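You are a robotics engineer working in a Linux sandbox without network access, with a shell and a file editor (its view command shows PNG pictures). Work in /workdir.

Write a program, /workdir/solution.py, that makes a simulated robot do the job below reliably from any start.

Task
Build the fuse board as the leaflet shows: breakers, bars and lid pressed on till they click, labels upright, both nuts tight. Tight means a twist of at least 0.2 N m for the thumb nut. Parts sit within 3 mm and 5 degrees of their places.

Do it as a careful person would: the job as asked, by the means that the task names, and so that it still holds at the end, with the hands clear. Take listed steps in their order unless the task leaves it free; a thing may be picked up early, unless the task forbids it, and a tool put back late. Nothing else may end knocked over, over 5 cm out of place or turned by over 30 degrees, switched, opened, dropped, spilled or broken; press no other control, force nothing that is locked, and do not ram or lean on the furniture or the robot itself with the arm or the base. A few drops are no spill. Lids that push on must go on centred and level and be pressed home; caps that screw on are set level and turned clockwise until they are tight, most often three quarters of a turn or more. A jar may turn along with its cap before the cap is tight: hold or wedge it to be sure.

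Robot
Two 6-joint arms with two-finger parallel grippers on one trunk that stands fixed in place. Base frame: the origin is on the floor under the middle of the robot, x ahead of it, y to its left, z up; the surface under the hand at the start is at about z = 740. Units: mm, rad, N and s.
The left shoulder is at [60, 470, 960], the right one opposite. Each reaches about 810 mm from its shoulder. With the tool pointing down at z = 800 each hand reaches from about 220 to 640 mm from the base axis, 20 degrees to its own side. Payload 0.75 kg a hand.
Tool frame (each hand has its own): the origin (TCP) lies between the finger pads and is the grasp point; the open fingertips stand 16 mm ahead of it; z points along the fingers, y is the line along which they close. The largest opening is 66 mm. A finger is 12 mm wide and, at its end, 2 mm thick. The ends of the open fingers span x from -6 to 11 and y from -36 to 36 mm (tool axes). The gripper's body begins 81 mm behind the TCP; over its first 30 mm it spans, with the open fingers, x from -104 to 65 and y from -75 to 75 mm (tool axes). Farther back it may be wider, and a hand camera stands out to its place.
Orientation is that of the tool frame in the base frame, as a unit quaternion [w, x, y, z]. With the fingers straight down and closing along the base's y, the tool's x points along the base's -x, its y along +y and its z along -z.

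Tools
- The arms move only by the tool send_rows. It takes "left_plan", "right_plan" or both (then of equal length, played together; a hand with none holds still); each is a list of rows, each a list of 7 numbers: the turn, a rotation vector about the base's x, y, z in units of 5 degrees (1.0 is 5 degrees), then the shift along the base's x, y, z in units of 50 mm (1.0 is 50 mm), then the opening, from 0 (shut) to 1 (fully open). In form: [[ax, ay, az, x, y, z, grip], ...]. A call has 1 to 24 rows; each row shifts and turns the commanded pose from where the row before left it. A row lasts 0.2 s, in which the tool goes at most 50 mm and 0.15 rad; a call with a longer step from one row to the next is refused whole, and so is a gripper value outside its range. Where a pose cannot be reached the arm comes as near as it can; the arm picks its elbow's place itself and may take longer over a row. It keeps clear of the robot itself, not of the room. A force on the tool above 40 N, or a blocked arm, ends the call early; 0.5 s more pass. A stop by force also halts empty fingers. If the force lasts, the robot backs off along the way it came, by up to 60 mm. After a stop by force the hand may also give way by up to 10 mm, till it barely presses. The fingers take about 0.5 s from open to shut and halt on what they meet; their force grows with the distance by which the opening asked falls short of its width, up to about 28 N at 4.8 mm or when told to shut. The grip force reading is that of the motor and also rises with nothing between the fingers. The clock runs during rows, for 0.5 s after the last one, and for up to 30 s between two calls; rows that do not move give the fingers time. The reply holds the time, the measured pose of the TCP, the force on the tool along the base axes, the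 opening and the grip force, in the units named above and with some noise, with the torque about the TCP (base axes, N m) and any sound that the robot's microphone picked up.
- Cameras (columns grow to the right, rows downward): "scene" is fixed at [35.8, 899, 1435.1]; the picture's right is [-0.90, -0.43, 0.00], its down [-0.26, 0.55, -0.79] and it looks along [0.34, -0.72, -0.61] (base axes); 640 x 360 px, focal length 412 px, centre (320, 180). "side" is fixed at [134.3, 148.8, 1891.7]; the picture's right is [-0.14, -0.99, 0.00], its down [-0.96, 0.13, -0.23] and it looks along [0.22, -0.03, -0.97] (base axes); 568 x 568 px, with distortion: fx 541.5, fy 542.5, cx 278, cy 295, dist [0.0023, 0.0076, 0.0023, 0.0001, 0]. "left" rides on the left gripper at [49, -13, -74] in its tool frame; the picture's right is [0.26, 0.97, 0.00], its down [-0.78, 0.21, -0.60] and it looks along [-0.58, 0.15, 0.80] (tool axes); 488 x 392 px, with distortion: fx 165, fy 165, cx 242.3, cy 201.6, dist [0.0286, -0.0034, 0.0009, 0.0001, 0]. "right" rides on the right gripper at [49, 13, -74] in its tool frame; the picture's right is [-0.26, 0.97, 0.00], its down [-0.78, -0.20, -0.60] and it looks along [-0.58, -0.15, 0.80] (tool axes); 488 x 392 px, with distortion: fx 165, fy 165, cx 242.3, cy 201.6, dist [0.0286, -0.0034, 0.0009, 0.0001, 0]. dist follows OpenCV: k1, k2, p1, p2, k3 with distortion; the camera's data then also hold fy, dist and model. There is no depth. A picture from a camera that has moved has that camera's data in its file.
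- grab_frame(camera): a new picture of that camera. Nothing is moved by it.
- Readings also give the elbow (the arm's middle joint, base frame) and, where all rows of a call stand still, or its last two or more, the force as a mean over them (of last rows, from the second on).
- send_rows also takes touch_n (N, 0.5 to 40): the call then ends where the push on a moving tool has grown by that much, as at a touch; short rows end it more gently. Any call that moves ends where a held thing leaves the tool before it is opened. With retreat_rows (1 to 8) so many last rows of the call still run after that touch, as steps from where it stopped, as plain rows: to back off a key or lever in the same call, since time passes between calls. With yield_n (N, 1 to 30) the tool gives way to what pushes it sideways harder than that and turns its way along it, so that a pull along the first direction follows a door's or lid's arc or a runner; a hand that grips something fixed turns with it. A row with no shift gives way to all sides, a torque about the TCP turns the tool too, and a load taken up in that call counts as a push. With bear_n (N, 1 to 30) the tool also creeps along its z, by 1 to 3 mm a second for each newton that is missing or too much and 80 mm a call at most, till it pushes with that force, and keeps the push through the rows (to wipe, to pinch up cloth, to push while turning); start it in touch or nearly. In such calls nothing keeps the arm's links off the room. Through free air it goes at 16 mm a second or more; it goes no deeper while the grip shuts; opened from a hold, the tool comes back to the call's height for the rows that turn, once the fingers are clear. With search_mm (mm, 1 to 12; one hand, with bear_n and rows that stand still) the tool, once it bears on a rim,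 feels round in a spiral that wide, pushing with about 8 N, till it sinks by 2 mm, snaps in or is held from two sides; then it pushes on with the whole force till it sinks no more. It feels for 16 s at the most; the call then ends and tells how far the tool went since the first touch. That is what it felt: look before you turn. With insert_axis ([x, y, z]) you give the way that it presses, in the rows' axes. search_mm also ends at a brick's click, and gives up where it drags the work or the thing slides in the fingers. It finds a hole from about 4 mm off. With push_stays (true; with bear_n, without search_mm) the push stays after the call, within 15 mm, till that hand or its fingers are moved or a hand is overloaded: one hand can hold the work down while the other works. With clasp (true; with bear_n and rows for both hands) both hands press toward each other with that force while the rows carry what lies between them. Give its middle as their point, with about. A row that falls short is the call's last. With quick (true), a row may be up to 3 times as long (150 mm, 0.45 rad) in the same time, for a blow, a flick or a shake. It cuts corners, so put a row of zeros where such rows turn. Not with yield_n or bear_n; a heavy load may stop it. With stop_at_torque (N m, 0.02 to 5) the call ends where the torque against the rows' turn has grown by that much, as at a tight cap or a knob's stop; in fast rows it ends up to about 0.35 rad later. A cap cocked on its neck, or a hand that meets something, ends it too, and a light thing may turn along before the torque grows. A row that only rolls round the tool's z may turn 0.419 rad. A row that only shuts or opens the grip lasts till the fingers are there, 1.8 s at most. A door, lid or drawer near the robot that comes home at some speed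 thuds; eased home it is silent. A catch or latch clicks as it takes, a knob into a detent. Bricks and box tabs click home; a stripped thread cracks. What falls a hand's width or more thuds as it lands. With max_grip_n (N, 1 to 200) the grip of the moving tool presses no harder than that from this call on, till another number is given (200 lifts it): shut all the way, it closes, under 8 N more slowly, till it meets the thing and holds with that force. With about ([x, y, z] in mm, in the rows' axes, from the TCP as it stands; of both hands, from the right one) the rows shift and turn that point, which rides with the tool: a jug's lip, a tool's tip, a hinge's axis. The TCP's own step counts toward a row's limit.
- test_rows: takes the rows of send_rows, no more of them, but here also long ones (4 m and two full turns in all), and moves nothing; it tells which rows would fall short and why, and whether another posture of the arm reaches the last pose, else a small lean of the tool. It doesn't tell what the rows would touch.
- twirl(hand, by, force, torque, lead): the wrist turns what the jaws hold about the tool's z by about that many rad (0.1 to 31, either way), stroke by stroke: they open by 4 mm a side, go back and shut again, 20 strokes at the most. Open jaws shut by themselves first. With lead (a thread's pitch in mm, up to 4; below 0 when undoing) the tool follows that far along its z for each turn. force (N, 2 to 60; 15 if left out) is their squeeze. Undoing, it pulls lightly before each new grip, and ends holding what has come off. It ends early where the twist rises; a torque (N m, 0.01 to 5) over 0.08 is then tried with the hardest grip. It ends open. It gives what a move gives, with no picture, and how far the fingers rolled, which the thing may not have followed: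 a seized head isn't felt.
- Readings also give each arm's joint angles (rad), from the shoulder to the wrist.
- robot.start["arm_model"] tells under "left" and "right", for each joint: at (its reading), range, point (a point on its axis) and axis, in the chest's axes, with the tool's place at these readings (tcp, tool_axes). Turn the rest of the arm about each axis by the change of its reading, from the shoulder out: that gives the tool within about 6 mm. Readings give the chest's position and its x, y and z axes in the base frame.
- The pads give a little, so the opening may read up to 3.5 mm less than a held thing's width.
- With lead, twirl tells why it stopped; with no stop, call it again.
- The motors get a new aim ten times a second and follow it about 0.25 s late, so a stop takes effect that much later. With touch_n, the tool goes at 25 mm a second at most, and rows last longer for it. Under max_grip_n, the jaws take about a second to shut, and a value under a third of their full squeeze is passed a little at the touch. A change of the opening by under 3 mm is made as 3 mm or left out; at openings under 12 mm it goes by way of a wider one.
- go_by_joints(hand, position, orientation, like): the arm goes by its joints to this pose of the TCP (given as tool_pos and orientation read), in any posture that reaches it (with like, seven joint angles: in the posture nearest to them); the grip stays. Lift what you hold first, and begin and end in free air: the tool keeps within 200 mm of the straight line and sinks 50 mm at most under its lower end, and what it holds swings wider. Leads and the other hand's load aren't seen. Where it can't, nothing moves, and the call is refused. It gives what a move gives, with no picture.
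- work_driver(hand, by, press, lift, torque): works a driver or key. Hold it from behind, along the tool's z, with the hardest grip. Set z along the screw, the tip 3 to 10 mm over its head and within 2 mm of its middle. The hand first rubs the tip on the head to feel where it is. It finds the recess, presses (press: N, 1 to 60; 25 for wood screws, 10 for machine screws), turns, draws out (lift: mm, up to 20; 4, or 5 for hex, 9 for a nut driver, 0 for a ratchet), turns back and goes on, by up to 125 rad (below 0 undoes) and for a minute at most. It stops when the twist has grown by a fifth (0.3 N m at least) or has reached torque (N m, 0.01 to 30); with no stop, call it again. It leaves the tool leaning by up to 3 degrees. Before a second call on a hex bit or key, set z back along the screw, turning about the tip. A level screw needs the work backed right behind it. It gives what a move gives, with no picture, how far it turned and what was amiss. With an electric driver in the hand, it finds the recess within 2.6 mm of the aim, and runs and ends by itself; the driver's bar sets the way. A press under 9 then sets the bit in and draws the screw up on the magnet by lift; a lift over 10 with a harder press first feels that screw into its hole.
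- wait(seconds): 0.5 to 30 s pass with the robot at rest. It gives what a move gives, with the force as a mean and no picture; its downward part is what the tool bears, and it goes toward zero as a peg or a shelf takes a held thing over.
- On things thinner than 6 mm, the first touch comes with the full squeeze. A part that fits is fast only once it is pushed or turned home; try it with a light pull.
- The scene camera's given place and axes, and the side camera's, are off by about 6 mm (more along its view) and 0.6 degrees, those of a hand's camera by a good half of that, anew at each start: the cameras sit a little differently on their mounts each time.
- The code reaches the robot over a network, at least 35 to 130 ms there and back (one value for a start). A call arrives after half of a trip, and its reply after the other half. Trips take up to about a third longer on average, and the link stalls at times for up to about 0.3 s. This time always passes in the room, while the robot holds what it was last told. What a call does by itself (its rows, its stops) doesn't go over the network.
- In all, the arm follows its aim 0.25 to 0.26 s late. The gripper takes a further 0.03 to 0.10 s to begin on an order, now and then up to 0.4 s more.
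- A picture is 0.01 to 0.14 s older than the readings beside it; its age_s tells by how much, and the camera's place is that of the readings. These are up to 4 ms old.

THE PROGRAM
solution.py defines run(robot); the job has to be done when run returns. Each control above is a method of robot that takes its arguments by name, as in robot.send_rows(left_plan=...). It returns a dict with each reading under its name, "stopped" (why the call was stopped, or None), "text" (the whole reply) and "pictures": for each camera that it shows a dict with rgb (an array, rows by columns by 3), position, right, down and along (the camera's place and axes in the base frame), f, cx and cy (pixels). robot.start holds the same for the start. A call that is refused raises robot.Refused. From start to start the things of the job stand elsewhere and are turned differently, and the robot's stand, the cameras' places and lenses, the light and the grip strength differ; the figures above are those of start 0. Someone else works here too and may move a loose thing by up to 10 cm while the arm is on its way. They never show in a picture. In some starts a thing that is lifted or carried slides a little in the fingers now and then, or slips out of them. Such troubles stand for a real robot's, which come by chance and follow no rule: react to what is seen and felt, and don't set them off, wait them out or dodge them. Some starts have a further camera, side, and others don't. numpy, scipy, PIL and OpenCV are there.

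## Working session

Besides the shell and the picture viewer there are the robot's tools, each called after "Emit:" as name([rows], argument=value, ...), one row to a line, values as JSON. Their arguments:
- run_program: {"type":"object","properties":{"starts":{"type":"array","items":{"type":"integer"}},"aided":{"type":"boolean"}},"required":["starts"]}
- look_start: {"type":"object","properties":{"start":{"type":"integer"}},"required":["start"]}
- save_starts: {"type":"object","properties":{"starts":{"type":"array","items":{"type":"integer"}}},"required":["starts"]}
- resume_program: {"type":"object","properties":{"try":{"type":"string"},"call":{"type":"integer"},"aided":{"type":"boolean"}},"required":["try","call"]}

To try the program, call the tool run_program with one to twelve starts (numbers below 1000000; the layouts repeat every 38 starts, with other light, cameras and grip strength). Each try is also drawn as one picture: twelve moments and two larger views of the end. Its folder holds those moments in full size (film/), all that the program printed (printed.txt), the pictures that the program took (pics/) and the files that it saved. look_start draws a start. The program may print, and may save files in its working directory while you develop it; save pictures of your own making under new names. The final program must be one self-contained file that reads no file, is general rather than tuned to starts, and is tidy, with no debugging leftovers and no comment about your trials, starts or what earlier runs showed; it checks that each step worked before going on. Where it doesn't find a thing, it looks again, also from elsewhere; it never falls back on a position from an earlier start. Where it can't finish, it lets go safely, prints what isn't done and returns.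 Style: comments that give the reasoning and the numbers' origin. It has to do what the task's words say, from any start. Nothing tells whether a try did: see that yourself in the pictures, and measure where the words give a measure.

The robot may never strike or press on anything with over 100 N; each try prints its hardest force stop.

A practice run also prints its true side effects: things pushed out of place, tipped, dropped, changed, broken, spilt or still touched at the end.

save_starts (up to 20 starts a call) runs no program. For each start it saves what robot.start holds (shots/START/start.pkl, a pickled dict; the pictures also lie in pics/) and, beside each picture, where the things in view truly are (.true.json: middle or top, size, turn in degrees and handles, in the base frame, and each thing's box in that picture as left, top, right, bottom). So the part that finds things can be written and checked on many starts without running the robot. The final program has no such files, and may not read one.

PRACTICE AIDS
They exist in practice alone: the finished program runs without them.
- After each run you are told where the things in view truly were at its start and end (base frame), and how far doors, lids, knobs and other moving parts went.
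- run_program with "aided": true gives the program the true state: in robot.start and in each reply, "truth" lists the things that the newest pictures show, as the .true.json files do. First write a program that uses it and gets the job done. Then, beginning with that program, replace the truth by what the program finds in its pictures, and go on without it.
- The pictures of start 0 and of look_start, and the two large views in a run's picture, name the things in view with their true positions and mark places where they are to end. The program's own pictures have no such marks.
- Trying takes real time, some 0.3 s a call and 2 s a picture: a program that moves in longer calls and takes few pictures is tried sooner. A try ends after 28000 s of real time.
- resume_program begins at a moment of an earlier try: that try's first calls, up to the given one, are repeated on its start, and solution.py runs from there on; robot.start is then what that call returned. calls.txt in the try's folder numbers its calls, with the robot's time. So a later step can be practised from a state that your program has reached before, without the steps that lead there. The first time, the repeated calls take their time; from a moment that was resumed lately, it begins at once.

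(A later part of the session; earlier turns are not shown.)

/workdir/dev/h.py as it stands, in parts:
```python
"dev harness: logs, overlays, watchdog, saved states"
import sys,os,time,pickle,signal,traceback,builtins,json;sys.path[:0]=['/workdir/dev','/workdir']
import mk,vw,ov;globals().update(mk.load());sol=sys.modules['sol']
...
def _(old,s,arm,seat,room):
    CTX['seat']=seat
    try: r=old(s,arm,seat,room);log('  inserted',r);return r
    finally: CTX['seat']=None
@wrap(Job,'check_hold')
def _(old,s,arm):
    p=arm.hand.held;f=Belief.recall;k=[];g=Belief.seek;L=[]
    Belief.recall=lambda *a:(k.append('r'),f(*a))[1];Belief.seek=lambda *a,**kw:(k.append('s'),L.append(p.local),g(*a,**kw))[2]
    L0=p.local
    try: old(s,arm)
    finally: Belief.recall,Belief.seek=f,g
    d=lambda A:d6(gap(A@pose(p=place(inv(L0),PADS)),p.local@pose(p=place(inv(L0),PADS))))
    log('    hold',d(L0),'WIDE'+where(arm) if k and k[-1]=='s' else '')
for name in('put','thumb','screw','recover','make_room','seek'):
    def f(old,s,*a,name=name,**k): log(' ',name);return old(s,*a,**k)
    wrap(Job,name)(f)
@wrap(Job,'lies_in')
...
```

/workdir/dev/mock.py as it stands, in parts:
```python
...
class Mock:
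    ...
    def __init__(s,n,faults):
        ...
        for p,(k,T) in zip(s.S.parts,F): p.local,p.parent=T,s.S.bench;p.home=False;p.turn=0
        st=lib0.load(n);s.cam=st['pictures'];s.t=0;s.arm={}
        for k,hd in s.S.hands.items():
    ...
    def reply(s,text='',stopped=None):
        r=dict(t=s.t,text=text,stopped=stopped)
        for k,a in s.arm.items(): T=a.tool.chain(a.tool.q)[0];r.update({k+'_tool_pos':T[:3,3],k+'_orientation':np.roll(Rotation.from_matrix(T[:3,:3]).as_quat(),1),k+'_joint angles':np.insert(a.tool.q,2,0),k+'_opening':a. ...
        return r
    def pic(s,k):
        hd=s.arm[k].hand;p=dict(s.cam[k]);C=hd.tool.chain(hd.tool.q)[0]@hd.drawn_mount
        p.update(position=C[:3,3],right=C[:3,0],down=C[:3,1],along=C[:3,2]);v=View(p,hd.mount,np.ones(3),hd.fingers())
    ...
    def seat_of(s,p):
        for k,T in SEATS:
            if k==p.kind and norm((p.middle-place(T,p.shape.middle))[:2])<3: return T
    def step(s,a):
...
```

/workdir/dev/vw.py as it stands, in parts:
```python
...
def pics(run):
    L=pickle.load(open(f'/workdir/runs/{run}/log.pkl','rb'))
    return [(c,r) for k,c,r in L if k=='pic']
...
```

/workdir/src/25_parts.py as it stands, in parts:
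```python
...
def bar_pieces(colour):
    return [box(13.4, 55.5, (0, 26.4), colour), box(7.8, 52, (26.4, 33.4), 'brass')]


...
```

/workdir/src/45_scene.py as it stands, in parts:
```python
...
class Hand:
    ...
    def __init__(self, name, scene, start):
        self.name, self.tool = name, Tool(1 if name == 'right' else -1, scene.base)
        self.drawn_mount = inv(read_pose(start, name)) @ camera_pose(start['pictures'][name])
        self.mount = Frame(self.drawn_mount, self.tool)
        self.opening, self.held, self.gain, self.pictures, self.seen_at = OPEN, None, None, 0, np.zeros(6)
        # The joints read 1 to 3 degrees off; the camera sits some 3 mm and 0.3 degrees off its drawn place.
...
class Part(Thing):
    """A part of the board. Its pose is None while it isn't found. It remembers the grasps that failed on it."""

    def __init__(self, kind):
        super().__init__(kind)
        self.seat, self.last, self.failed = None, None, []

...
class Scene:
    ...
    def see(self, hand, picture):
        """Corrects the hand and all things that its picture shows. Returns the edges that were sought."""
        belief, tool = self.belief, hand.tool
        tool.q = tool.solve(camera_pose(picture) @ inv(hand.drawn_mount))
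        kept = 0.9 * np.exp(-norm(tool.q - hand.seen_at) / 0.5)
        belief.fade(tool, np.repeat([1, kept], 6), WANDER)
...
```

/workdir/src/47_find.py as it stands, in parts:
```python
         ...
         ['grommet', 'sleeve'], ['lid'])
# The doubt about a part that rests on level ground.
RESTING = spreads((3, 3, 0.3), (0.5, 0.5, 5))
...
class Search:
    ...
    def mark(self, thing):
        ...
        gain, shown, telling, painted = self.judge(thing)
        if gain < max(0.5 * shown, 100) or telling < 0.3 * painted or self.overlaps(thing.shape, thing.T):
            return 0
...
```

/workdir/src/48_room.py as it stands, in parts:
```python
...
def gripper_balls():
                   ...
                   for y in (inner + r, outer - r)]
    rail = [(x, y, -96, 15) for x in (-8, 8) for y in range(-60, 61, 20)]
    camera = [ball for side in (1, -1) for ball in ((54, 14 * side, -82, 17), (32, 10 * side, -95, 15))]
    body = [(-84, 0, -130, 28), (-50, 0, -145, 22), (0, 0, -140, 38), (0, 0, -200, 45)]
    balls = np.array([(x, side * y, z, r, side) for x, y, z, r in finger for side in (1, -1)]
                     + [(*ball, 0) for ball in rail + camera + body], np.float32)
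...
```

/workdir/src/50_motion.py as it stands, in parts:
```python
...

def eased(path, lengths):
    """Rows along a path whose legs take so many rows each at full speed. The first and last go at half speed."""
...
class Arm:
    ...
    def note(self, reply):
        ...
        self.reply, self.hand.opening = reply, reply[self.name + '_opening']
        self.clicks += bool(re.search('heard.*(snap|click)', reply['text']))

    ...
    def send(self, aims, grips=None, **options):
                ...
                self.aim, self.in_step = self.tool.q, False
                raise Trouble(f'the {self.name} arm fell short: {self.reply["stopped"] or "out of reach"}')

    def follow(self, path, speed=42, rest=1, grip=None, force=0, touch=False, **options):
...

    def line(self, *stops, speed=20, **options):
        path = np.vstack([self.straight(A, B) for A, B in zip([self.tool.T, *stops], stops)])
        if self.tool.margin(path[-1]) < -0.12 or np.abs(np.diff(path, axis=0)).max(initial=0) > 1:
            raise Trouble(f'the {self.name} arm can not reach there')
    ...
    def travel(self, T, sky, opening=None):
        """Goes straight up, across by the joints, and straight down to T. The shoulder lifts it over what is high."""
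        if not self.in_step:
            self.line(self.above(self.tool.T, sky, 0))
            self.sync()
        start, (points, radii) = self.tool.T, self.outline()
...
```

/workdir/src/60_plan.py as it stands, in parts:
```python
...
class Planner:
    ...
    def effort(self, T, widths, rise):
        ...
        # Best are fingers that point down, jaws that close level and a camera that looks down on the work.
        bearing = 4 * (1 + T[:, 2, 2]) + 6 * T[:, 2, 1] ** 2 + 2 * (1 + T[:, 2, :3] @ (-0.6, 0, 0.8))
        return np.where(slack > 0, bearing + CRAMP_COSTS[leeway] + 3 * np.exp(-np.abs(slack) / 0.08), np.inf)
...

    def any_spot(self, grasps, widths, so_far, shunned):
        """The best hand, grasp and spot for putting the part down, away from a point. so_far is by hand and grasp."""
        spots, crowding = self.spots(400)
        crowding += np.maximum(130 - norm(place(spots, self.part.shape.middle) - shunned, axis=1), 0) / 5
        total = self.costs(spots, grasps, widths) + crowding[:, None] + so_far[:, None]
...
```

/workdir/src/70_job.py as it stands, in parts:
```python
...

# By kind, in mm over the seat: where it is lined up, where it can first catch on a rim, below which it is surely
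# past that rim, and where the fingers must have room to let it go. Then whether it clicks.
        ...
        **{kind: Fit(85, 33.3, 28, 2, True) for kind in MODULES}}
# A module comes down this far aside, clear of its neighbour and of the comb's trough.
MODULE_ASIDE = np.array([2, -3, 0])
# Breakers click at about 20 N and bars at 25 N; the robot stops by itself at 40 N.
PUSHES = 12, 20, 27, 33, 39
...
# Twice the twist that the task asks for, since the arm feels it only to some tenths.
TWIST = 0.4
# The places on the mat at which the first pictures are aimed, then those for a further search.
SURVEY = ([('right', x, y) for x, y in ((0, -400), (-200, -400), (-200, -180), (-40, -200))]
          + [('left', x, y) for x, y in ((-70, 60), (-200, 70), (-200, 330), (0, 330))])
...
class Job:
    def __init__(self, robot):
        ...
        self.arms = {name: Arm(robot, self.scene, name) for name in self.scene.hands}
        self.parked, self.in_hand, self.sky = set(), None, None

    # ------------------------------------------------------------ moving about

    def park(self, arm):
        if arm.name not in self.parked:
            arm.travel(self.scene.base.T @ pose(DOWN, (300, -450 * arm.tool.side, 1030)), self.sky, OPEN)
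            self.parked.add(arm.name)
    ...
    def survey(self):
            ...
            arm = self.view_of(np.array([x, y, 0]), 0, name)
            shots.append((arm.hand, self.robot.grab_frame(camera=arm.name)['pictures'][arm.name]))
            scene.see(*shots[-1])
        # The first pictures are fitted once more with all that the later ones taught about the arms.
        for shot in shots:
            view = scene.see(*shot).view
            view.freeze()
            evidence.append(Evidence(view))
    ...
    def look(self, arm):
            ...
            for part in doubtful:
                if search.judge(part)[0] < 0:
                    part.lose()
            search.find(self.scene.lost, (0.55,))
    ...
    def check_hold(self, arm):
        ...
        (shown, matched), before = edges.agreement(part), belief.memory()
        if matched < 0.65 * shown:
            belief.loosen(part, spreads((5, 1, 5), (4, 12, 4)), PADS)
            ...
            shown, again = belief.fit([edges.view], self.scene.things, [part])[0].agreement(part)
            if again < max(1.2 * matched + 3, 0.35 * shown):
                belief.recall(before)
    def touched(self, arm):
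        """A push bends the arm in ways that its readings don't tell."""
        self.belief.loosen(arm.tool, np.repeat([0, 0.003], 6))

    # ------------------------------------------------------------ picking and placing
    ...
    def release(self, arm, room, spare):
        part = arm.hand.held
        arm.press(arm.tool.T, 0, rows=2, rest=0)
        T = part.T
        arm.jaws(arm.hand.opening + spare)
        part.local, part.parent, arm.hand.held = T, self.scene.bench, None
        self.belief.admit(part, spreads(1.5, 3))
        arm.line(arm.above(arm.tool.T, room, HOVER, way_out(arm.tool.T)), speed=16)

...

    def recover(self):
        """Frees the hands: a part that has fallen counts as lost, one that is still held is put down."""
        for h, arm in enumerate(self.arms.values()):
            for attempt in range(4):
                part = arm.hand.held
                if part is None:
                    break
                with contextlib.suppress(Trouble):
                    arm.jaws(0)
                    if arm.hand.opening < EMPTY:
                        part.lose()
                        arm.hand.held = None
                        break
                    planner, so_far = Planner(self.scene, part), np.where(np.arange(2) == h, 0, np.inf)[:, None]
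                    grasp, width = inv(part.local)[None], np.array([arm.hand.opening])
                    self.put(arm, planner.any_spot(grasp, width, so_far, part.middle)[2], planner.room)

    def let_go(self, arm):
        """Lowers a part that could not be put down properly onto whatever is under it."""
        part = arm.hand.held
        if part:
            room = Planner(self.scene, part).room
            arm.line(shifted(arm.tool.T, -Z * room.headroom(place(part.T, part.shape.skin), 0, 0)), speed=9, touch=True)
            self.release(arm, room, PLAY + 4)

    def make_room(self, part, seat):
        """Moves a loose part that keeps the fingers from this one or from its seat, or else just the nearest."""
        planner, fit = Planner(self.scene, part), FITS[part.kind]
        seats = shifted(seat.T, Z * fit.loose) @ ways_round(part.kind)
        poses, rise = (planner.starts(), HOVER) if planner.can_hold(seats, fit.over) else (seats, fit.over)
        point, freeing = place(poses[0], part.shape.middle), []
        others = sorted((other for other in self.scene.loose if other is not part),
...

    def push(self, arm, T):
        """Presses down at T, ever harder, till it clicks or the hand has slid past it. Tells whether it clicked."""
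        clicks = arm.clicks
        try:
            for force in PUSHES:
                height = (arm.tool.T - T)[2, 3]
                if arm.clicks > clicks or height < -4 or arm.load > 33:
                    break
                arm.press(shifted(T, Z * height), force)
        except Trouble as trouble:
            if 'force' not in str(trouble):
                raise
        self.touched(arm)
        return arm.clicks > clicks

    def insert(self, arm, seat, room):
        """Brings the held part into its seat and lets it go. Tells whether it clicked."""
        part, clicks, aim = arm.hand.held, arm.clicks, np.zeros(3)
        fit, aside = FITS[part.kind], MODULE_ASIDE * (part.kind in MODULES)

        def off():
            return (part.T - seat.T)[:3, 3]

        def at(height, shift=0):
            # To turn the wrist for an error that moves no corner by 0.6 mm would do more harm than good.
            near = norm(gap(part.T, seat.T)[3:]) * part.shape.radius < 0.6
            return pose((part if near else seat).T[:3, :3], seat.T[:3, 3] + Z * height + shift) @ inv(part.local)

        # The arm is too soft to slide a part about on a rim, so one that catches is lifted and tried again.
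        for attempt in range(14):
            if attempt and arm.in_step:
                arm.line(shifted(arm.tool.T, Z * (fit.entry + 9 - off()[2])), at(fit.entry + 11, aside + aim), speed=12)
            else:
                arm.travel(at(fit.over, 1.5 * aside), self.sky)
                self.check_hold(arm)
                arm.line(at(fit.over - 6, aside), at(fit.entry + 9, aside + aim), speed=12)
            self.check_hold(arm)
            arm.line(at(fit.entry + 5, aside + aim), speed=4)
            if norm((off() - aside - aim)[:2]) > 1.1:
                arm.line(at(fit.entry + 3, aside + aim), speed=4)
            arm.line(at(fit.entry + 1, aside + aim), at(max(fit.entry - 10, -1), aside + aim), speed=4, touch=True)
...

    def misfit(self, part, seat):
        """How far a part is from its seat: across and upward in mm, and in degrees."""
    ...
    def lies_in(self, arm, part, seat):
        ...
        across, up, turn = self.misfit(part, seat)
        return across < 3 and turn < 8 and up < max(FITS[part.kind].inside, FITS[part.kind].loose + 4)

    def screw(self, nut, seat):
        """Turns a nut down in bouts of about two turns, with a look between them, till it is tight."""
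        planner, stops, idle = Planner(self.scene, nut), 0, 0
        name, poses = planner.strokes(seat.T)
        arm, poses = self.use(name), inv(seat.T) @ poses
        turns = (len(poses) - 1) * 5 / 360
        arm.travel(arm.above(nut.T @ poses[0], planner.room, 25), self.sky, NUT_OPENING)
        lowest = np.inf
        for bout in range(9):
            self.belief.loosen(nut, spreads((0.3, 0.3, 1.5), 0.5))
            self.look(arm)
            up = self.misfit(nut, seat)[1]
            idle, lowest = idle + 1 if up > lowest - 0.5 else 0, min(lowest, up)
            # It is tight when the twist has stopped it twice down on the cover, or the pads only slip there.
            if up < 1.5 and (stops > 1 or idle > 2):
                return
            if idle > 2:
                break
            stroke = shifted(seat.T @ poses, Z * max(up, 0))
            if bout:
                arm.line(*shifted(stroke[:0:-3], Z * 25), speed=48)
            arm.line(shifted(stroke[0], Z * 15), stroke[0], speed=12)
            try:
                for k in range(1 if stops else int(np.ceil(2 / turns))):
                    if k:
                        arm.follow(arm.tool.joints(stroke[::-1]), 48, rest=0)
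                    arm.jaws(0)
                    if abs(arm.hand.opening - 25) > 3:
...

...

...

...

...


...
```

View /workdir/v/a.png

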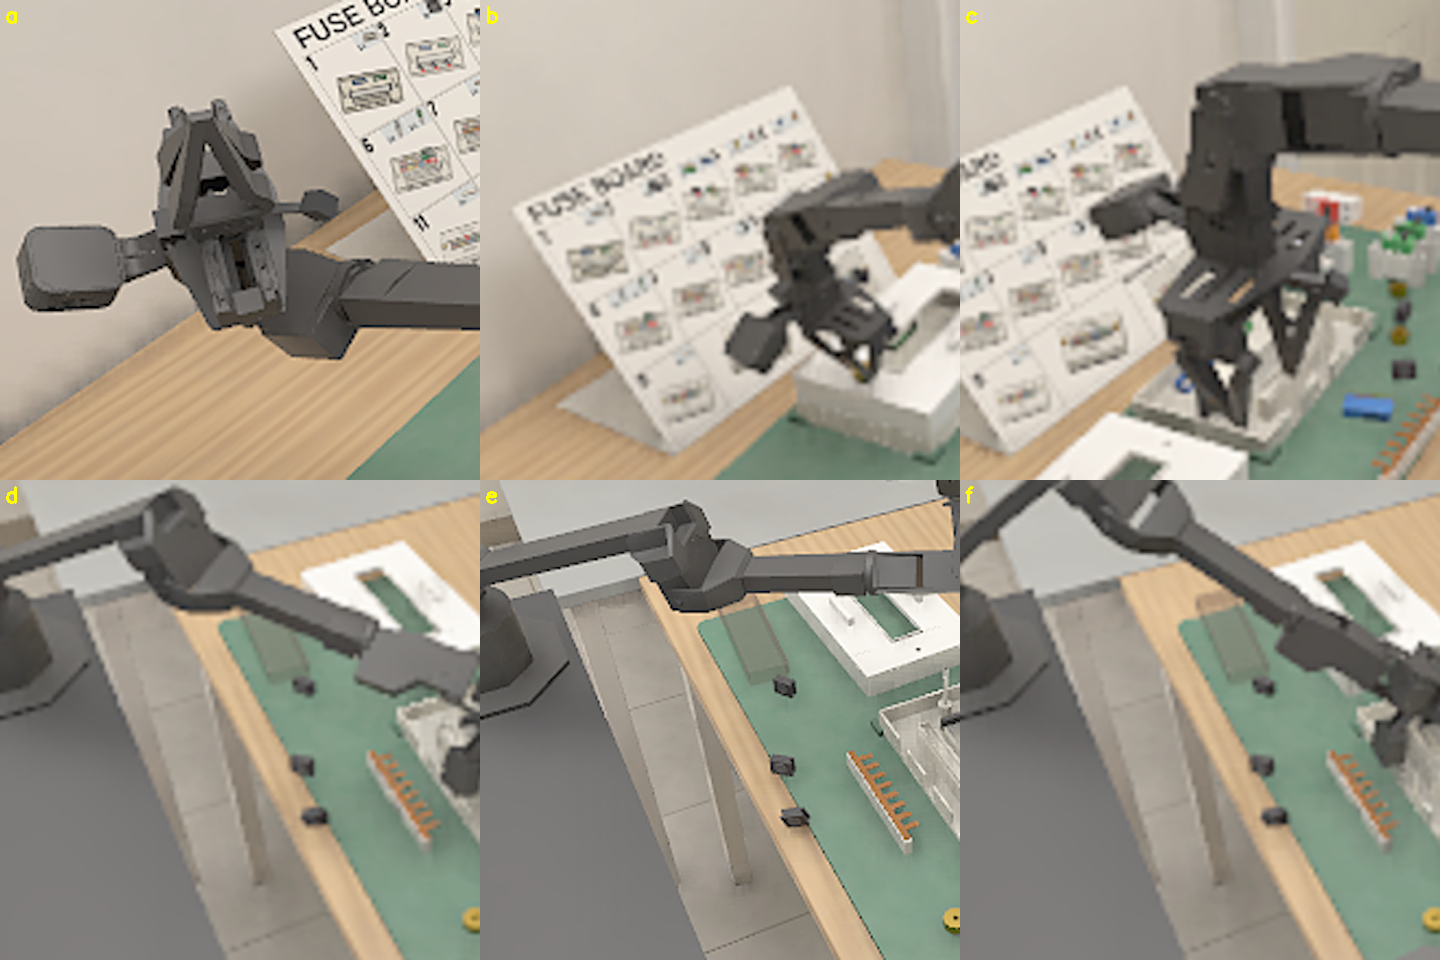

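```bash
cd /workdir; cp -r src /tmp/src_012; cat > /tmp/e.py <<'E'
import sys;sys.path.insert(0,'/workdir/dev')
from ed import *
sub('25_parts.py',"""    return [box(13.4, 55.5, (0, 26.4), colour), box(7.8, 52, (26.4, 33.4), 'brass')]
""","""    return ([box(13.4, 55.5, (0, 26.4), colour), box(7.8, 52, (26.4, 33.4), 'brass')]
            + [rod(0, 10.3 * k, 5.9, (33.4, 33.6), 'white', solid=False) for k in range(-2, 3)])
""")
sub('48_room.py',"""    rail = [(x, y, -96, 15) for x in (-8, 8) for y in range(-60, 61, 20)]
""","""    rail = [(x, y, -96, 15) for x in (-10, 10) for y in range(-60, 61, 20)]
""")
sub('48_room.py',"""    body = [(-84, 0, -130, 28), (-50, 0, -145, 22), (0, 0, -140, 38), (0, 0, -200, 45)]
""","""    # Across from the camera a box of 42 x 42 x 23 mm stands out on a bracket, tilted by 25 degrees.
    body = [(-87.4 - 0.9 * a, y, -115 + 0.42 * a, 14) for a in (-13, 0, 13) for y in (-13, 0, 13)]
    body += [(-50, 0, -140, 20), (0, 0, -140, 38), (0, 0, -200, 45)]
""")
# one source of joint angles
sub('45_scene.py',"""        self.drawn_mount = inv(read_pose(start, name)) @ camera_pose(start['pictures'][name])
        self.mount = Frame(self.drawn_mount, self.tool)
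""","""        self.mount = Frame(inv(read_pose(start, name)) @ camera_pose(start['pictures'][name]), self.tool)
""")
sub('45_scene.py',"""        tool.q = tool.solve(camera_pose(picture) @ inv(hand.drawn_mount))
""","")
sub('45_scene.py','''that its picture shows. Returns the edges that were sought."""''','''that its picture shows. Returns the edges that were sought.
        The camera's place is reckoned from the tool's reading, by which the arm is also steered."""''')
sub('45_scene.py','''It remembers the grasps that failed on it."""''','''It remembers the grasps that failed on it,
    and a nut how often it has been turned round on its stud."""''')
sub('45_scene.py',"self.seat, self.last, self.failed = None, None, []","self.seat, self.last, self.failed, self.turns = None, None, [], None")
# motion
sub('50_motion.py','''def eased(''','''class Stop(Trouble):
    """The robot has ended a move for the force or the torque that it felt."""


def eased(''')
sub('50_motion.py',"bool(re.search('heard.*(snap|click)', reply['text']))","bool(re.search('heard.*snap', reply['text']))")
sub('50_motion.py',"""                raise Trouble(f'the {self.name} arm fell short: {self.reply["stopped"] or "out of reach"}')
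""","""                why = self.reply['stopped'] or 'out of reach'
                raise (Stop if re.search('force|torque', why) else Trouble)(f'the {self.name} arm fell short: {why}')
""")
sub('50_motion.py',"""        if not self.in_step:
            self.line(self.above(self.tool.T, sky, 0))
""","""        if not self.reaches(T):
            raise Trouble(f'the {self.name} arm can not reach there')
        if not self.in_step:
            self.line(self.above(self.tool.T, sky, 0))
""")
sub('50_motion.py',"""    def line(self, *stops, speed=20, **options):
        path = np.vstack([self.straight(A, B) for A, B in zip([self.tool.T, *stops], stops)])
        if self.tool.margin(path[-1]) < -0.12 or np""","""    def reaches(self, T):
        return self.tool.margin(self.tool.joints(T)) > -0.12

    def line(self, *stops, speed=20, **options):
        path = np.vstack([self.straight(A, B) for A, B in zip([self.tool.T, *stops], stops)])
        if not self.reaches(stops[-1]) or np""")
sub('50_motion.py',"""        except Trouble as trouble:
            if 'torque' not in str(trouble):
                raise
            return False
""","""        except Stop as stop:
            if 'torque' not in str(stop):
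                raise
            return False
""")
sub('60_plan.py',"bearing = 4 * (1 + T[:, 2, 2])","bearing = 6 * (1 + T[:, 2, 2])")
sub('60_plan.py','''    def any_spot(self, grasps, widths, so_far, shunned):
        """The best hand, grasp and spot for putting the part down, away from a point. so_far is by hand and grasp."""
        spots, crowding = self.spots(400)
''','''    def any_spot(self, grasps, widths, so_far, shunned, height=0):
        """The best hand, grasp and spot for putting the part down, away from a point. so_far is by hand and grasp."""
        spots, crowding = self.spots(400)
        spots = shifted(spots, Z * height)
''')
J='70_job.py'
cut(J,"# By kind, in mm over the seat","# A module comes down","""# By kind, in mm over the seat: where it is lined up; for each rim on its way, where it can catch on it and below
# which it is past it; and where the fingers must have room to let it go. Then whether it clicks.
Fit = collections.namedtuple('Fit', 'over rims loose clicks')
FITS = {'grommet': Fit(45, [(23, 16)], 2, False), 'comb': Fit(42, [(8.3, 6)], 3, True),
        'sleeve': Fit(75, [(53, 49)], 2, False), 'cover': Fit(45, [(13, 6.5)], 2, False),
        'nut': Fit(35, [(10.6, 9.3)], 7, False), 'lid': Fit(36, [(5.1, 8)], 2, True),
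        **{kind: Fit(34, [(8.8, 6.5)], 3, True) for kind in ('neutral', 'earth')},
        **{kind: Fit(85, [(33.3, 28), (7.4, 7.4)], 2, True) for kind in MODULES}}
""")
sub(J,"# A module comes down this far aside, clear of its neighbour and of the comb's trough.","# A module passes its first rim this far aside, clear of its neighbour and of the comb's trough.")
sub(J,"# Breakers click at about 20 N and bars at 25 N;","# Breakers click at about 20 N, the bars and the comb at 25 N;")
sub(J,"""        self.parked, self.in_hand, self.sky = set(), None, None
""",'''        self.parked, self.in_hand, self.sky = set(), None, None

    @property
    def clicked(self):
        """Whether a click was heard since this step began."""
        return any(arm.clicks for arm in self.arms.values())
''')
sub(J,"""            shots.append((arm.hand, self.robot.grab_frame(camera=arm.name)['pictures'][arm.name]))
            scene.see(*shots[-1])
""","""            picture = self.robot.grab_frame(camera=arm.name)['pictures'][arm.name]
            scene.see(arm.hand, picture)
            shots.append((arm.hand, arm.tool.q, picture))
""")
sub(J,"""        for shot in shots:
            view = scene.see(*shot).view
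""","""        for hand, q, picture in shots:
            hand.tool.q = q
            view = scene.see(hand, picture).view
""")
sub(J,"""                if search.judge(part)[0] < 0:
                    part.lose()""","""                if search.judge(part)[0] < -CLEAR_GAIN:
                    part.lose()""")
sub('47_find.py',"max(0.5 * shown, 100)","max(0.5 * shown, CLEAR_GAIN)")
sub('47_find.py',"""# The doubt about a part that rests""","""# A gain or loss in likelihood below this may come from a sliver at the edge of a picture.
CLEAR_GAIN = 100
# The doubt about a part that rests""")
sub(J,"""        if matched < 0.65 * shown:""","""        if matched < 0.6 * shown:""")
sub(J,"max(1.2 * matched + 3, 0.35 * shown)","max(1.5 * matched + 5, 0.45 * shown)")
sub(J,'''        """A push bends the arm in ways that its readings don't tell."""
        self.belief.loosen(arm.tool, np.repeat([0, 0.003], 6))
''','''        """A push bends the arm in ways that its readings don't tell. The mat can slide, and the housing on it."""
        self.belief.loosen(arm.tool, np.repeat([0, 0.003], 6))
        self.belief.loosen(self.scene.base, spreads((0.4, 0.4, 0), (0, 0, 0.04)))
        self.belief.loosen(self.housing, spreads((0.3, 0.3, 0), (0, 0, 0.1)))
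''')
cut(J,"    def recover(self):","    def make_room(",'''    def recover(self):
        """Frees the hands: a part that has fallen counts as lost, one that is still held is put down.
        If it has turned in the fingers, they may have room only when it is let go a little above the mat."""
        for h, arm in enumerate(self.arms.values()):
            for height in (0, 0, 4, 8, 12):
                part = arm.hand.held
                if part is None or self.clicked:
                    break
                with contextlib.suppress(Trouble):
                    arm.jaws(0)
                    if arm.hand.opening < EMPTY:
                        part.lose()
                        arm.hand.held = None
                        break
                    planner, so_far = Planner(self.scene, part), np.where(np.arange(2) == h, 0, np.inf)[:, None]
                    grasp, width = inv(part.local)[None], np.array([arm.hand.opening])
                    self.put(arm, planner.any_spot(grasp, width, so_far, part.middle, height)[2], planner.room)
            self.let_go(arm)

    def let_go(self, arm):
        """Lowers a part that could not be put down properly onto whatever is under it, and opens the hand."""
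        part = arm.hand.held
        if part:
            room = Planner(self.scene, part).room
            height = room.headroom(place(part.T, part.shape.skin), 0, 0)
            with contextlib.suppress(Trouble):
                arm.line(shifted(arm.tool.T, -Z * max(height, 0)), speed=9, touch=True)
            with contextlib.suppress(Trouble):
                self.release(arm, room, PLAY + 2)

''')
sub(J,"""        arm.press(arm.tool.T, 0, rows=2, rest=0)
        T = part.T
        arm.jaws(arm.hand.opening + spare)
        part.local, part.parent, arm.hand.held = T, self.scene.bench, None
        self.belief.admit(part, spreads(1.5, 3))
""","""        with contextlib.suppress(Stop):
            arm.press(arm.tool.T, 0, rows=2, rest=0)
        part.local, part.parent, arm.hand.held = part.T, self.scene.bench, None
        self.belief.admit(part, spreads(1.5, 3))
        arm.jaws(arm.hand.opening + spare)
""")
cut(J,"    def push(self, arm, T):","    def misfit(",'''    def push(self, arm, T):
        """Presses down at T, ever harder, till it clicks or the hand has slid past it."""
        self.touched(arm)
        for force in PUSHES:
            height = (arm.tool.T - T)[2, 3]
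            if self.clicked or height < -4 or arm.load > 33:
                break
            arm.press(shifted(T, Z * height), force)

    def insert(self, arm, seat, room):
        """Brings the held part into its seat, rim by rim, and lets it go."""
        part = arm.hand.held
        fit, module = FITS[part.kind], part.kind in MODULES

        def off():
            return (part.T - seat.T)[:3, 3]

        def at(height, shift=0):
            # To turn the wrist for an error that moves no corner by 0.6 mm would do more harm than good.
            near = norm(gap(part.T, seat.T)[3:]) * part.shape.radius < 0.6
            return pose((part if near else seat).T[:3, :3], seat.T[:3, 3] + Z * height + shift) @ inv(part.local)

        def check():
            self.check_hold(arm)
            T, body = at(fit.loose), RADII > 10
            if not arm.reaches(T) or room.headroom(place(T, balls_at(arm.hand.opening)[body]), RADII[body] - 3, 0) < 0:
                raise Trouble(f'the {part.kind} has turned in the fingers')

        def dip(start, entry, shift):
            arm.line(start, at(entry + 10, shift), speed=12)
            check()
            arm.line(at(entry + 5, shift), speed=4)
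            if norm((off() - shift)[:2]) > 1.1:
                arm.line(at(entry + 3, shift), speed=4)
            arm.line(at(entry + 1, shift), at(max(entry - 10, 2 if module else -1), shift), speed=4, touch=True)

        def sink():
            """The rest of the way from below the last rim. Tells whether the part may be let go."""
            if off()[2] > 9 and not module:
                arm.line(at(off()[2] - 4), at(-1), speed=6, touch=True)
            # The comb is held off its middle, so it is pressed in later. Nor is a module pressed on out of place:
            # it would click anywhere along the rail.
            if module and not -1.5 < off()[1] < 2.5:
                return False
            if fit.clicks and part.kind != 'comb' and off()[2] < 10:
                self.push(arm, at(0))
            elif off()[2] > 2:
                arm.press(shifted(at(0), Z * off()[2]), 5)
            if part.shape.radius > 25 and not self.clicked:
                # With one end caught, a long part turns in the fingers, which then go down as if it were in.
                self.touched(arm)
                check()
            return off()[2] < fit.loose + 3 and norm(gap(part.T, seat.T)[3:5]) * part.shape.radius < 2.5

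        # The arm is too soft to slide a part about on a rim, so one that catches is lifted and tried again.
        rims, aim, misses = [], np.zeros(3), 0
        while not self.clicked:
            if misses > 13:
                raise Trouble(f'the {part.kind} does not go into its seat')
            try:
                if rims:
                    start = shifted(arm.tool.T, Z * max(rims[0][0] + 8 - off()[2], 1))
                else:
                    arm.travel(at(fit.over, 1.5 * MODULE_ASIDE * module), self.sky)
                    check()
                    rims, start = list(fit.rims), at(fit.over - 6, MODULE_ASIDE * module)
                (entry, inside), shift = rims[0], aim + MODULE_ASIDE * (len(rims) > 1)
                dip(start, entry, shift)
                # Heights are known only to a millimetre or two, so the bound gives a little with every miss.
                if off()[2] < inside + 0.2 * misses:
                    if len(rims) > 1:
                        rims, aim = rims[1:], np.zeros(3)
                        continue
                    if sink():
                        break
                # A caught part slides a little. The next try starts half that way back, and further out on a spiral.
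                spiral = spin(2, 2.4 * misses) @ X * 0.45 * np.sqrt(misses + 1)
                aim, misses = spiral + np.clip(shift - off(), -3, 3) * (0.5, 0.5, 0), misses + 1
            except Stop:
                rims, misses = [], misses + 5
            self.touched(arm)
        self.release(arm, room, PLAY + 1)

    def thumb(self, part):
        """Presses a part that lies in its seat with the shut fingertips. Returns the arm that did it."""
        top = (4, 0, NOSE_TOP) if part.kind in MODULES else (0, 0, 2 * part.shape.middle[2])
        planner = Planner(self.scene)
        name, T = planner.pointing(place(part.T, top) + Z * 5, FINGERTIP, 0, 30, 0)
        arm, grasp = self.use(name), inv(part.T) @ shifted(T, -Z * 5)
        arm.travel(arm.above(T, planner.room, 20), self.sky, 0)
        self.look(arm)
        with contextlib.suppress(Stop):
            arm.line(shifted(part.T @ grasp, Z * 12), part.T @ grasp, speed=7, touch=True)
            self.push(arm, shifted(part.T @ grasp, -Z * 5))
            arm.press(arm.tool.T, 0, rows=2, rest=0)
        arm.line(arm.above(arm.tool.T, planner.room, HOVER), speed=16)
        self.belief.loosen(part, spreads((0.5, 0.5, 3), 2))
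        return arm

''')
sub(J,"""        return across < 3 and turn < 8 and up < max(FITS[part.kind].inside, FITS[part.kind].loose + 4)
""","""        return across < 4 and turn < 8 and up < max(FITS[part.kind].rims[-1][1] + 1, FITS[part.kind].loose + 4)
""")
cut(J,"    def screw(self, nut, seat):","    # ------------------------------------------------------------ the steps",'''    def screw(self, nut, seat):
        """Turns a nut down in bouts of about two turns, with a look before each. Tells whether it is tight."""
        planner, stops = Planner(self.scene, nut), 0
        name, poses = planner.strokes(seat.T)
        arm, poses = self.use(name), inv(seat.T) @ poses

        def stroke():
            return shifted(seat.T @ poses, Z * self.misfit(nut, seat)[1])

        # It is tight when the twist has stopped the hand twice, the second time at once.
        while stops < 2 and nut.turns < NUT_TURNS + 3:
            arm.travel(arm.above(stroke()[0], planner.room, 25), self.sky, NUT_OPENING)
            self.touched(arm)
            self.belief.loosen(nut, spreads((0, 0, 0.7), 0))
            self.look(arm)
            arm.line(shifted(stroke()[0], Z * 15), stroke()[0], speed=12)
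            try:
                for k in range(int(np.ceil(2 * 360 / 5 / len(poses)))):
                    if k:
                        arm.jaws(NUT_OPENING)
                        arm.follow(arm.tool.joints(stroke()[::-1]), 48, rest=0)
                    arm.jaws(0)
                    if abs(arm.hand.opening - 25) > 3:
                        raise Trouble('the fingers missed the nut')
                    through = arm.twist(stroke(), TWIST)
                    turned = norm(arm.tool.joints(stroke()) - arm.tool.q, axis=1).argmin() * 5 / 360
                    # The thread's pitch is 1 mm.
                    nut.local = shifted(nut.local, -Z * np.clip(self.misfit(nut, seat)[1], 0, turned))
                    nut.turns += turned
                    stops = 0 if through else 1 if turned > 0.1 else stops + 1
                    if stops:
                        break
            finally:
                arm.jaws(NUT_OPENING)
                arm.line(shifted(arm.tool.T, Z * 28), speed=14)
        if stops > 1 and nut.turns > NUT_TURNS - 1:
            return True
        # The count and the twist disagree. A nut that is down although it still turns has slipped in the pads.
        self.belief.loosen(nut, spreads((0, 0, 4), 0))
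        self.look(self.view_aslant(nut.middle, name))
        up = self.misfit(nut, seat)[1]
        if up > 5 and not stops:
            nut.local, nut.parent, nut.turns = nut.T, self.scene.bench, None
            self.belief.admit(nut, spreads(2, 3))
        return up < 2.5

    def finish(self, arm, part, seat):
        """Checks a part that was let go at its seat, and does what is left to do. Tells whether it is home."""
        if self.clicked or not self.lies_in(arm, part, seat):
            return self.clicked
        across, up, turn = self.misfit(part, seat)
        if FITS[part.kind].clicks:
            arm = self.thumb(part)
            if not self.clicked:
                self.lies_in(arm, part, seat)
            return self.clicked
        if part.kind == 'nut':
            # From now on it is only turned: to pull at it would lift the housing.
            part.local, part.parent, part.turns = shifted(seat.local, Z * up), self.housing, 0
            self.belief.admit(part, spreads((0.3, 0.3, 1), 0.5))
            return self.screw(part, seat)
        if part.kind == 'grommet' and 1.8 < up < 5:
            # Only its underside has a groove, 3 mm deep. So it stands on its head.
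            part.local = part.T @ overturned('grommet')
        return up <= (1.8 if part.kind == 'grommet' else 2.5) and turn < 5

''')
sub(J,"""TWIST = 0.4
""","""TWIST = 0.4
NUT_TURNS = 6.5
""")
sub(J,"""        leg = self.plan(parts, seat)
        if not np.isfinite(leg.cost):
            self.make_room""","""        if parts[0].turns is not None:
            return self.screw(parts[0], seat)
        leg = self.plan(parts, seat)
        if not np.isfinite(leg.cost):
            self.make_room""")
cut(J,"        if not self.finish(arm, part, seat, self.insert(arm, seat, room)):","    def build(self):",'''        self.insert(arm, seat, room)
        return self.finish(arm, part, seat)

    def mount(self, kind, seat):
        """One step of the leaflet. Tells whether it is done."""
        self.in_hand = None
        for arm in self.arms.values():
            arm.clicks = 0
        for _ in range(16):
            parts = self.candidates(kind)
            if not parts:
                print(f'No {kind} is to be seen.')
                break
            try:
                home = self.advance(parts, seat)
            except Trouble as trouble:
                print(f'{kind}: {trouble}')
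                self.recover()
                home = self.clicked
            if home:
                part = self.in_hand
                part.local, part.parent, part.seat = seat.local, self.housing, seat
                self.belief.admit(part, spreads((0.5, 1, 0.5), 0.5))
                return True
        return False

''')
sub(J,"""            with contextlib.suppress(Trouble):
                self.let_go(arm)
                self.park(arm)
""","""            self.let_go(arm)
            with contextlib.suppress(Trouble):
                self.park(arm)
""")
M='/workdir/dev/mock.py'
sub(M,"@hd.drawn_mount","@s.drawn[k]")
sub(M,"s.t=0;s.arm={}","s.t=0;s.arm={};s.drawn={k:hd.mount.local for k,hd in s.S.hands.items()}")
sub(M,"p.shape.middle))[:2])<3: return T","p.shape.middle))[:2])<(8 if k=='nut' else 3): return T")
H='/workdir/dev/h.py'
cut(H,"@wrap(Job,'check_hold')","for name in('put'","""@wrap(Job,'check_hold')
def _(old,s,arm):
    p=arm.hand.held;f=Belief.recall;k=[];g=Belief.seek;L=[]
    def recall(*a): k.append('r');L.append(p.local);return f(*a)
    def seek(*a,**kw): k.append('s');return g(*a,**kw)
    Belief.recall,Belief.seek=recall,seek
    L0=p.local;os.makedirs('hold',exist_ok=True);pickle.dump((s.scene,arm.name),open('hold/%d.pkl'%(R.n+1),'wb'))
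    try: old(s,arm)
    finally: Belief.recall,Belief.seek=f,g
    d=lambda A,B:d6(gap(A@pose(p=place(inv(L0),PADS)),B@pose(p=place(inv(L0),PADS))))
    log('    hold',d(L0,p.local),'WIDE'+where(arm) if k and k[-1]=='s' else 'refused '+d(L0,L[-1]) if k else '')
""")
sub(H,"try: r=old(s,arm,seat,room);log('  inserted',r);return r","try: old(s,arm,seat,room);log('  inserted',s.clicked)")
E
./py /tmp/e.py; ls -la runs/012_start0/st | head -4; cd dev; (timeout 560 ../py mock.py 1 0 540 > /tmp/m1.txt 2>&1 &) ; cat > /tmp/c4.py <<'E'
import sys,pickle,re;sys.path.insert(0,'/workdir/dev')
from h import *
import vw,ov
def case(run,st,n,k,kind):
    L={e[0]:e for e in pickle.load(open(f'/workdir/runs/{run}/log.pkl','rb'))};J=pickle.load(open(f'/workdir/runs/{run}/st/{st}.pkl','rb'));S=J.scene;hd=S.hands[k]
    line=[l for l in open(f'/workdir/runs/{run}/out.txt') if l.startswith('%4d    look'%n)][0];o=np.array(re.sub(r'[\[\]]',' ',line.split('part')[1]).split(),float)
    r=L[n-1][3];hd.tool.q=hd.tool.solve(read_pose(r,k));hd.opening=r[k+'_opening'];pic=dict(L[n][4]['pic']);pic['rgb']=cv2.imdecode(pic['rgb'],1)
    for p in S.parts: p.shape=SHAPES[p.kind]
    p=[p for p in S.parts if p.kind==kind][0];p.local=None
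    for _ in range(2): S.belief.loosen(hd.tool,np.repeat([0,.003],6));S.see(hd,pic)
    seat=S.housing.T@[T for kk,T in SEATS if kk==kind][0];T=pose(rot(o[3:]*DEG),place(seat,p.shape.middle)+o[:3])@pose(p=-p.shape.middle)
    p.local,p.parent,hd.held=inv(hd.tool.T)@T,hd.tool,p;B=S.belief;B.admit(p,spreads((1,.4,1),(.8,1.5,.8)),PADS);e=S.see(hd,pic);im=ov.overlay(e.view,e,2)[200:584,240:720]
    L0=p.local;mem=B.memory();d=lambda A:d6(gap(L0@pose(p=place(inv(L0),PADS)),A@pose(p=place(inv(L0),PADS))))
    def paint():
        s=Search(S,[Evidence(e.view)]);s.explain([t for t in S.things if t is not p]);j=s.judge(p);return '%d/%d'%(j[0],j[1])
    print(run,n,kind)
    for slip in[(0,0,0,0,0,0)]*2+[(4,0,0,0,0,0),(0,0,6,0,0,0),(0,0,0,0,10,0),(-5,0,3,0,-12,0)]:
        B.recall(mem);p.local=nudged(pose(p=PADS),np.array(slip)*[1,1,1,DEG,DEG,DEG])@pose(p=-PADS)@L0;B.admit(p,spreads((1,.4,1),(.8,1.5,.8)),PADS)
        e=S.see(hd,pic);a=e.agreement(p);t='  %s narrow %d/%d %s %s'%(slip,a[1],a[0],paint(),d(p.local))
        B.loosen(p,spreads((5,1,5),(4,12,4)),PADS);B.seek(e.view,S.things,[p],.8);a=B.fit([e.view],S.things,[p])[0].agreement(p);print(t,' wide %d/%d %s %s'%(a[1],a[0],paint(),d(p.local)))
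    return im
ims=[case('012_start0',181,205,'left','earth'),case('012_start19',23,53,'left','neutral'),case('012_start19',107,139,'left','earth'),case('012_start0',151,174,'left','neutral'),case('012_start3',246,257,'right','blank'),case('012_start3',304,315,'left','comb')]
vw.sheet(ims,'a',3,1,list('abcdef'))
E
../py /tmp/c4.py | sed 's/  */ /g; s/\[ /[/g; s/ \]/]/g'
```

```text
total 10988
drwxr-xr-x 2 agent agent    4096 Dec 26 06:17 .
drwxr-xr-x 6 agent agent    4096 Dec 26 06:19 ..
-rw-r--r-- 1 agent agent 2245714 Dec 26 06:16 151.pkl
012_start0 205 earth
 (0, 0, 0, 0, 0, 0) narrow 159/222 768/772 [-0.1 0.1 -0.][0.5 -1.1 0.2] wide 165/246 743/858 [-0.5 -0. -1.2][1.1 -6.9 0.6]
 (0, 0, 0, 0, 0, 0) narrow 159/222 768/772 [-0.1 0.1 -0.][0.5 -1.1 0.2] wide 166/246 745/858 [-0.6 0. -1.1][0.8 -7. 0.4]
 (4, 0, 0, 0, 0, 0) narrow 35/245 -212/739 [4.9 0. 1.5][0.1 4.3 -0.] wide 165/246 738/856 [-0.4 -0.1 -1.5][1.7 -6.8 0.9]
 (0, 0, 6, 0, 0, 0) narrow 147/240 721/733 [-0.3 0.3 1.6][-0.3 1.4 -0.1] wide 167/246 741/861 [-0.7 0.2 -0.8][0.2 -7.1 0.1]
 (0, 0, 0, 0, 10, 0) narrow 154/267 693/653 [0.8 -0. 0.9][0.7 6.9 0.3] wide 165/246 727/853 [-0.3 -0.3 -1.7][2.5 -6.7 1.2]
 (-5, 0, 3, 0, -12, 0) narrow 121/241 697/857 [-3.1 -0. 2.8][0.5 -8.1 0.5] wide 166/246 748/859 [-0.7 0.1 -1.][0.4 -7. 0.3]
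012_start19 53 neutral
 (0, 0, 0, 0, 0, 0) narrow 142/222 651/841 [-0.8 0.9 0.2][1.5 -3.7 0.6] wide 171/223 757/867 [-1.7 1.5 1.3][2.2 -5.5 0.7]
 (0, 0, 0, 0, 0, 0) narrow 142/222 651/841 [-0.8 0.9 0.2][1.5 -3.7 0.6] wide 171/223 755/863 [-1.7 1.5 1.4][2.3 -5.4 0.8]
 (4, 0, 0, 0, 0, 0) narrow 42/242 152/776 [2.7 0.1 1.2][-0.2 2.5 0.4] wide 172/247 705/966 [-2.4 1.8 0.3][1.4 -11.8 0.3]
 (0, 0, 6, 0, 0, 0) narrow 58/241 628/792 [-1.6 1. 5.3][0.3 -0.7 0.4] wide 172/246 708/965 [-2.5 1.9 0.5][0.9 -11.9 0.1]
 (0, 0, 0, 0, 10, 0) narrow 81/264 418/631 [1. 0.2 0.8][-0.2 10.2 -0.] wide 172/246 709/965 [-2.5 1.8 0.4][1.2 -11.8 0.2]
 (-5, 0, 3, 0, -12, 0) narrow 94/242 582/955 [-5.4 0.6 5.][0.7 -13.6 0.1] wide 172/245 710/964 [-2.5 1.8 0.4][1.1 -11.9 0.1]
012_start19 139 earth
 (0, 0, 0, 0, 0, 0) narrow 165/256 794/812 [0.1 -0.1 -0.1][0.5 0. 0.1] wide 169/263 675/1014 [-0.8 0. -3.][1.6 -14. -1.3]
 (0, 0, 0, 0, 0, 0) narrow 165/256 794/812 [0.1 -0.1 -0.1][0.5 0. 0.1] wide 170/263 671/1016 [-0.8 0. -2.9][1.5 -14.1 -1.4]
 (4, 0, 0, 0, 0, 0) narrow 38/248 118/875 [3.9 -0. -0.2][0.1 -0.6 -0.4] wide 171/263 679/1011 [-0.7 0. -3.][1.7 -14. -1.3]
 (0, 0, 6, 0, 0, 0) narrow 105/251 724/753 [0.1 0.2 2.8][-0.3 3.8 -0.6] wide 170/263 675/1014 [-0.8 0. -2.8][1.6 -14.1 -1.3]
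 (0, 0, 0, 0, 10, 0) narrow 121/250 744/712 [0.5 -0.2 0.1][0.4 5.8 0.3] wide 170/263 677/1012 [-0.8 0. -3.][1.7 -14. -1.3]
 (-5, 0, 3, 0, -12, 0) narrow 109/252 596/994 [-3.4 -0.1 1.3][1.3 -14.6 -0.4] wide 170/263 674/1015 [-0.8 0. -2.8][1.6 -14.1 -1.3]
012_start0 174 neutral
 (0, 0, 0, 0, 0, 0) narrow 76/234 1848/1127 [-0.1 0. -0.2][0.1 0.4 -0.] wide 136/226 2007/1193 [-1.6 0.2 -0.9][1.4 6.9 1.2]
 (0, 0, 0, 0, 0, 0) narrow 76/234 1848/1127 [-0.1 0. -0.2][0.1 0.4 -0.] wide 136/226 2007/1193 [-1.6 0.2 -0.9][1.3 6.9 1.2]
 (4, 0, 0, 0, 0, 0) narrow 24/239 1116/1095 [4.1 -0.2 0.][0.1 -2.6 0.2] wide 136/226 2009/1193 [-1.6 0.2 -0.9][1.3 6.9 1.2]
 (0, 0, 6, 0, 0, 0) narrow 35/235 1382/1024 [0.1 -0.1 5.9][0.1 -6.1 0.1] wide 136/226 2008/1193 [-1.6 0.2 -0.9][1.3 6.9 1.1]
 (0, 0, 0, 0, 10, 0) narrow 132/226 2038/1198 [-1.7 0.2 -0.5][0.7 7.4 0.4] wide 136/226 2004/1193 [-1.6 0.2 -0.9][1.4 6.9 1.2]
 (-5, 0, 3, 0, -12, 0) narrow 77/224 1859/971 [-4.9 0.3 1.2][-0.3 -12.4 0.4] wide 136/226 2003/1193 [-1.6 0.2 -0.8][1.3 7. 1.1]
012_start3 257 blank
 (0, 0, 0, 0, 0, 0) narrow 75/116 2503/1572 [0. 0. -0.][0.1 0. 0.1] wide 71/117 2932/1760 [0.2 0.1 1.3][1. -7.4 0.3]
 (0, 0, 0, 0, 0, 0) narrow 75/116 2503/1572 [0. 0. -0.][0.1 0. 0.1] wide 72/118 2904/1746 [0.5 0. 0.8][-0.8 -7.1 -0.9]
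 (4, 0, 0, 0, 0, 0) narrow 14/117 2356/1634 [3.6 0.1 -1.2][0.2 -1.6 0.1] wide 74/114 2504/1578 [0. 0.1 -0.][0.3 -0. 0.1]
 (0, 0, 6, 0, 0, 0) narrow 68/117 2555/1595 [-0.8 0. 1.8][0.2 -0.6 0.2] wide 70/118 2882/1741 [0.3 0. 1.1][-0.7 -6.9 -0.7]
 (0, 0, 0, 0, 10, 0) narrow 69/116 2467/1526 [0. 0. -0.5][0.3 1.9 0.1] wide 73/115 2508/1578 [-0. 0. 0.][0.3 -0. 0.2]
 (-5, 0, 3, 0, -12, 0) narrow 41/124 3070/1879 [-3.7 -0.1 3.][0.1 -12.9 0.2] wide 70/119 2898/1745 [0.2 0. 1.2][0.6 -6.8 0.]
012_start3 315 comb
 (0, 0, 0, 0, 0, 0) narrow 58/116 502/455 [-0.1 0.2 0.2][-0.1 -0.1 0.1] wide 61/117 516/456 [-0.9 0.5 1.6][-2.1 -0.4 -0.]
 (0, 0, 0, 0, 0, 0) narrow 58/116 502/455 [-0.1 0.2 0.2][-0.1 -0.1 0.1] wide 57/115 512/453 [-0.7 0. 1.4][-2.2 -0.3 -0.3]
 (4, 0, 0, 0, 0, 0) narrow 51/121 470/467 [2.6 0.1 -1.7][-0.3 0.4 0.3] wide 53/108 515/456 [-0.6 -0.1 1.2][-1.8 -0.3 -0.3]
 (0, 0, 6, 0, 0, 0) narrow 22/103 297/447 [-0.6 0.1 5.1][-0.3 -1.6 -0.] wide 61/117 524/456 [-1.1 0.5 2.][-2.5 -0.5 -0.1]
 (0, 0, 0, 0, 10, 0) narrow 17/65 119/282 [-0.3 -0.3 0.2][0.3 11.1 0.3] wide 17/48 214/261 [5.1 -2. -9.2][5.5 5.8 4.1]
 (-5, 0, 3, 0, -12, 0) narrow 19/162 -864/685 [-5.3 -0. 2.9][-0.2 -12. 0.8] wide 60/117 522/453 [-1. 0.3 1.8][-2.2 -0.5 -0.1]
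```

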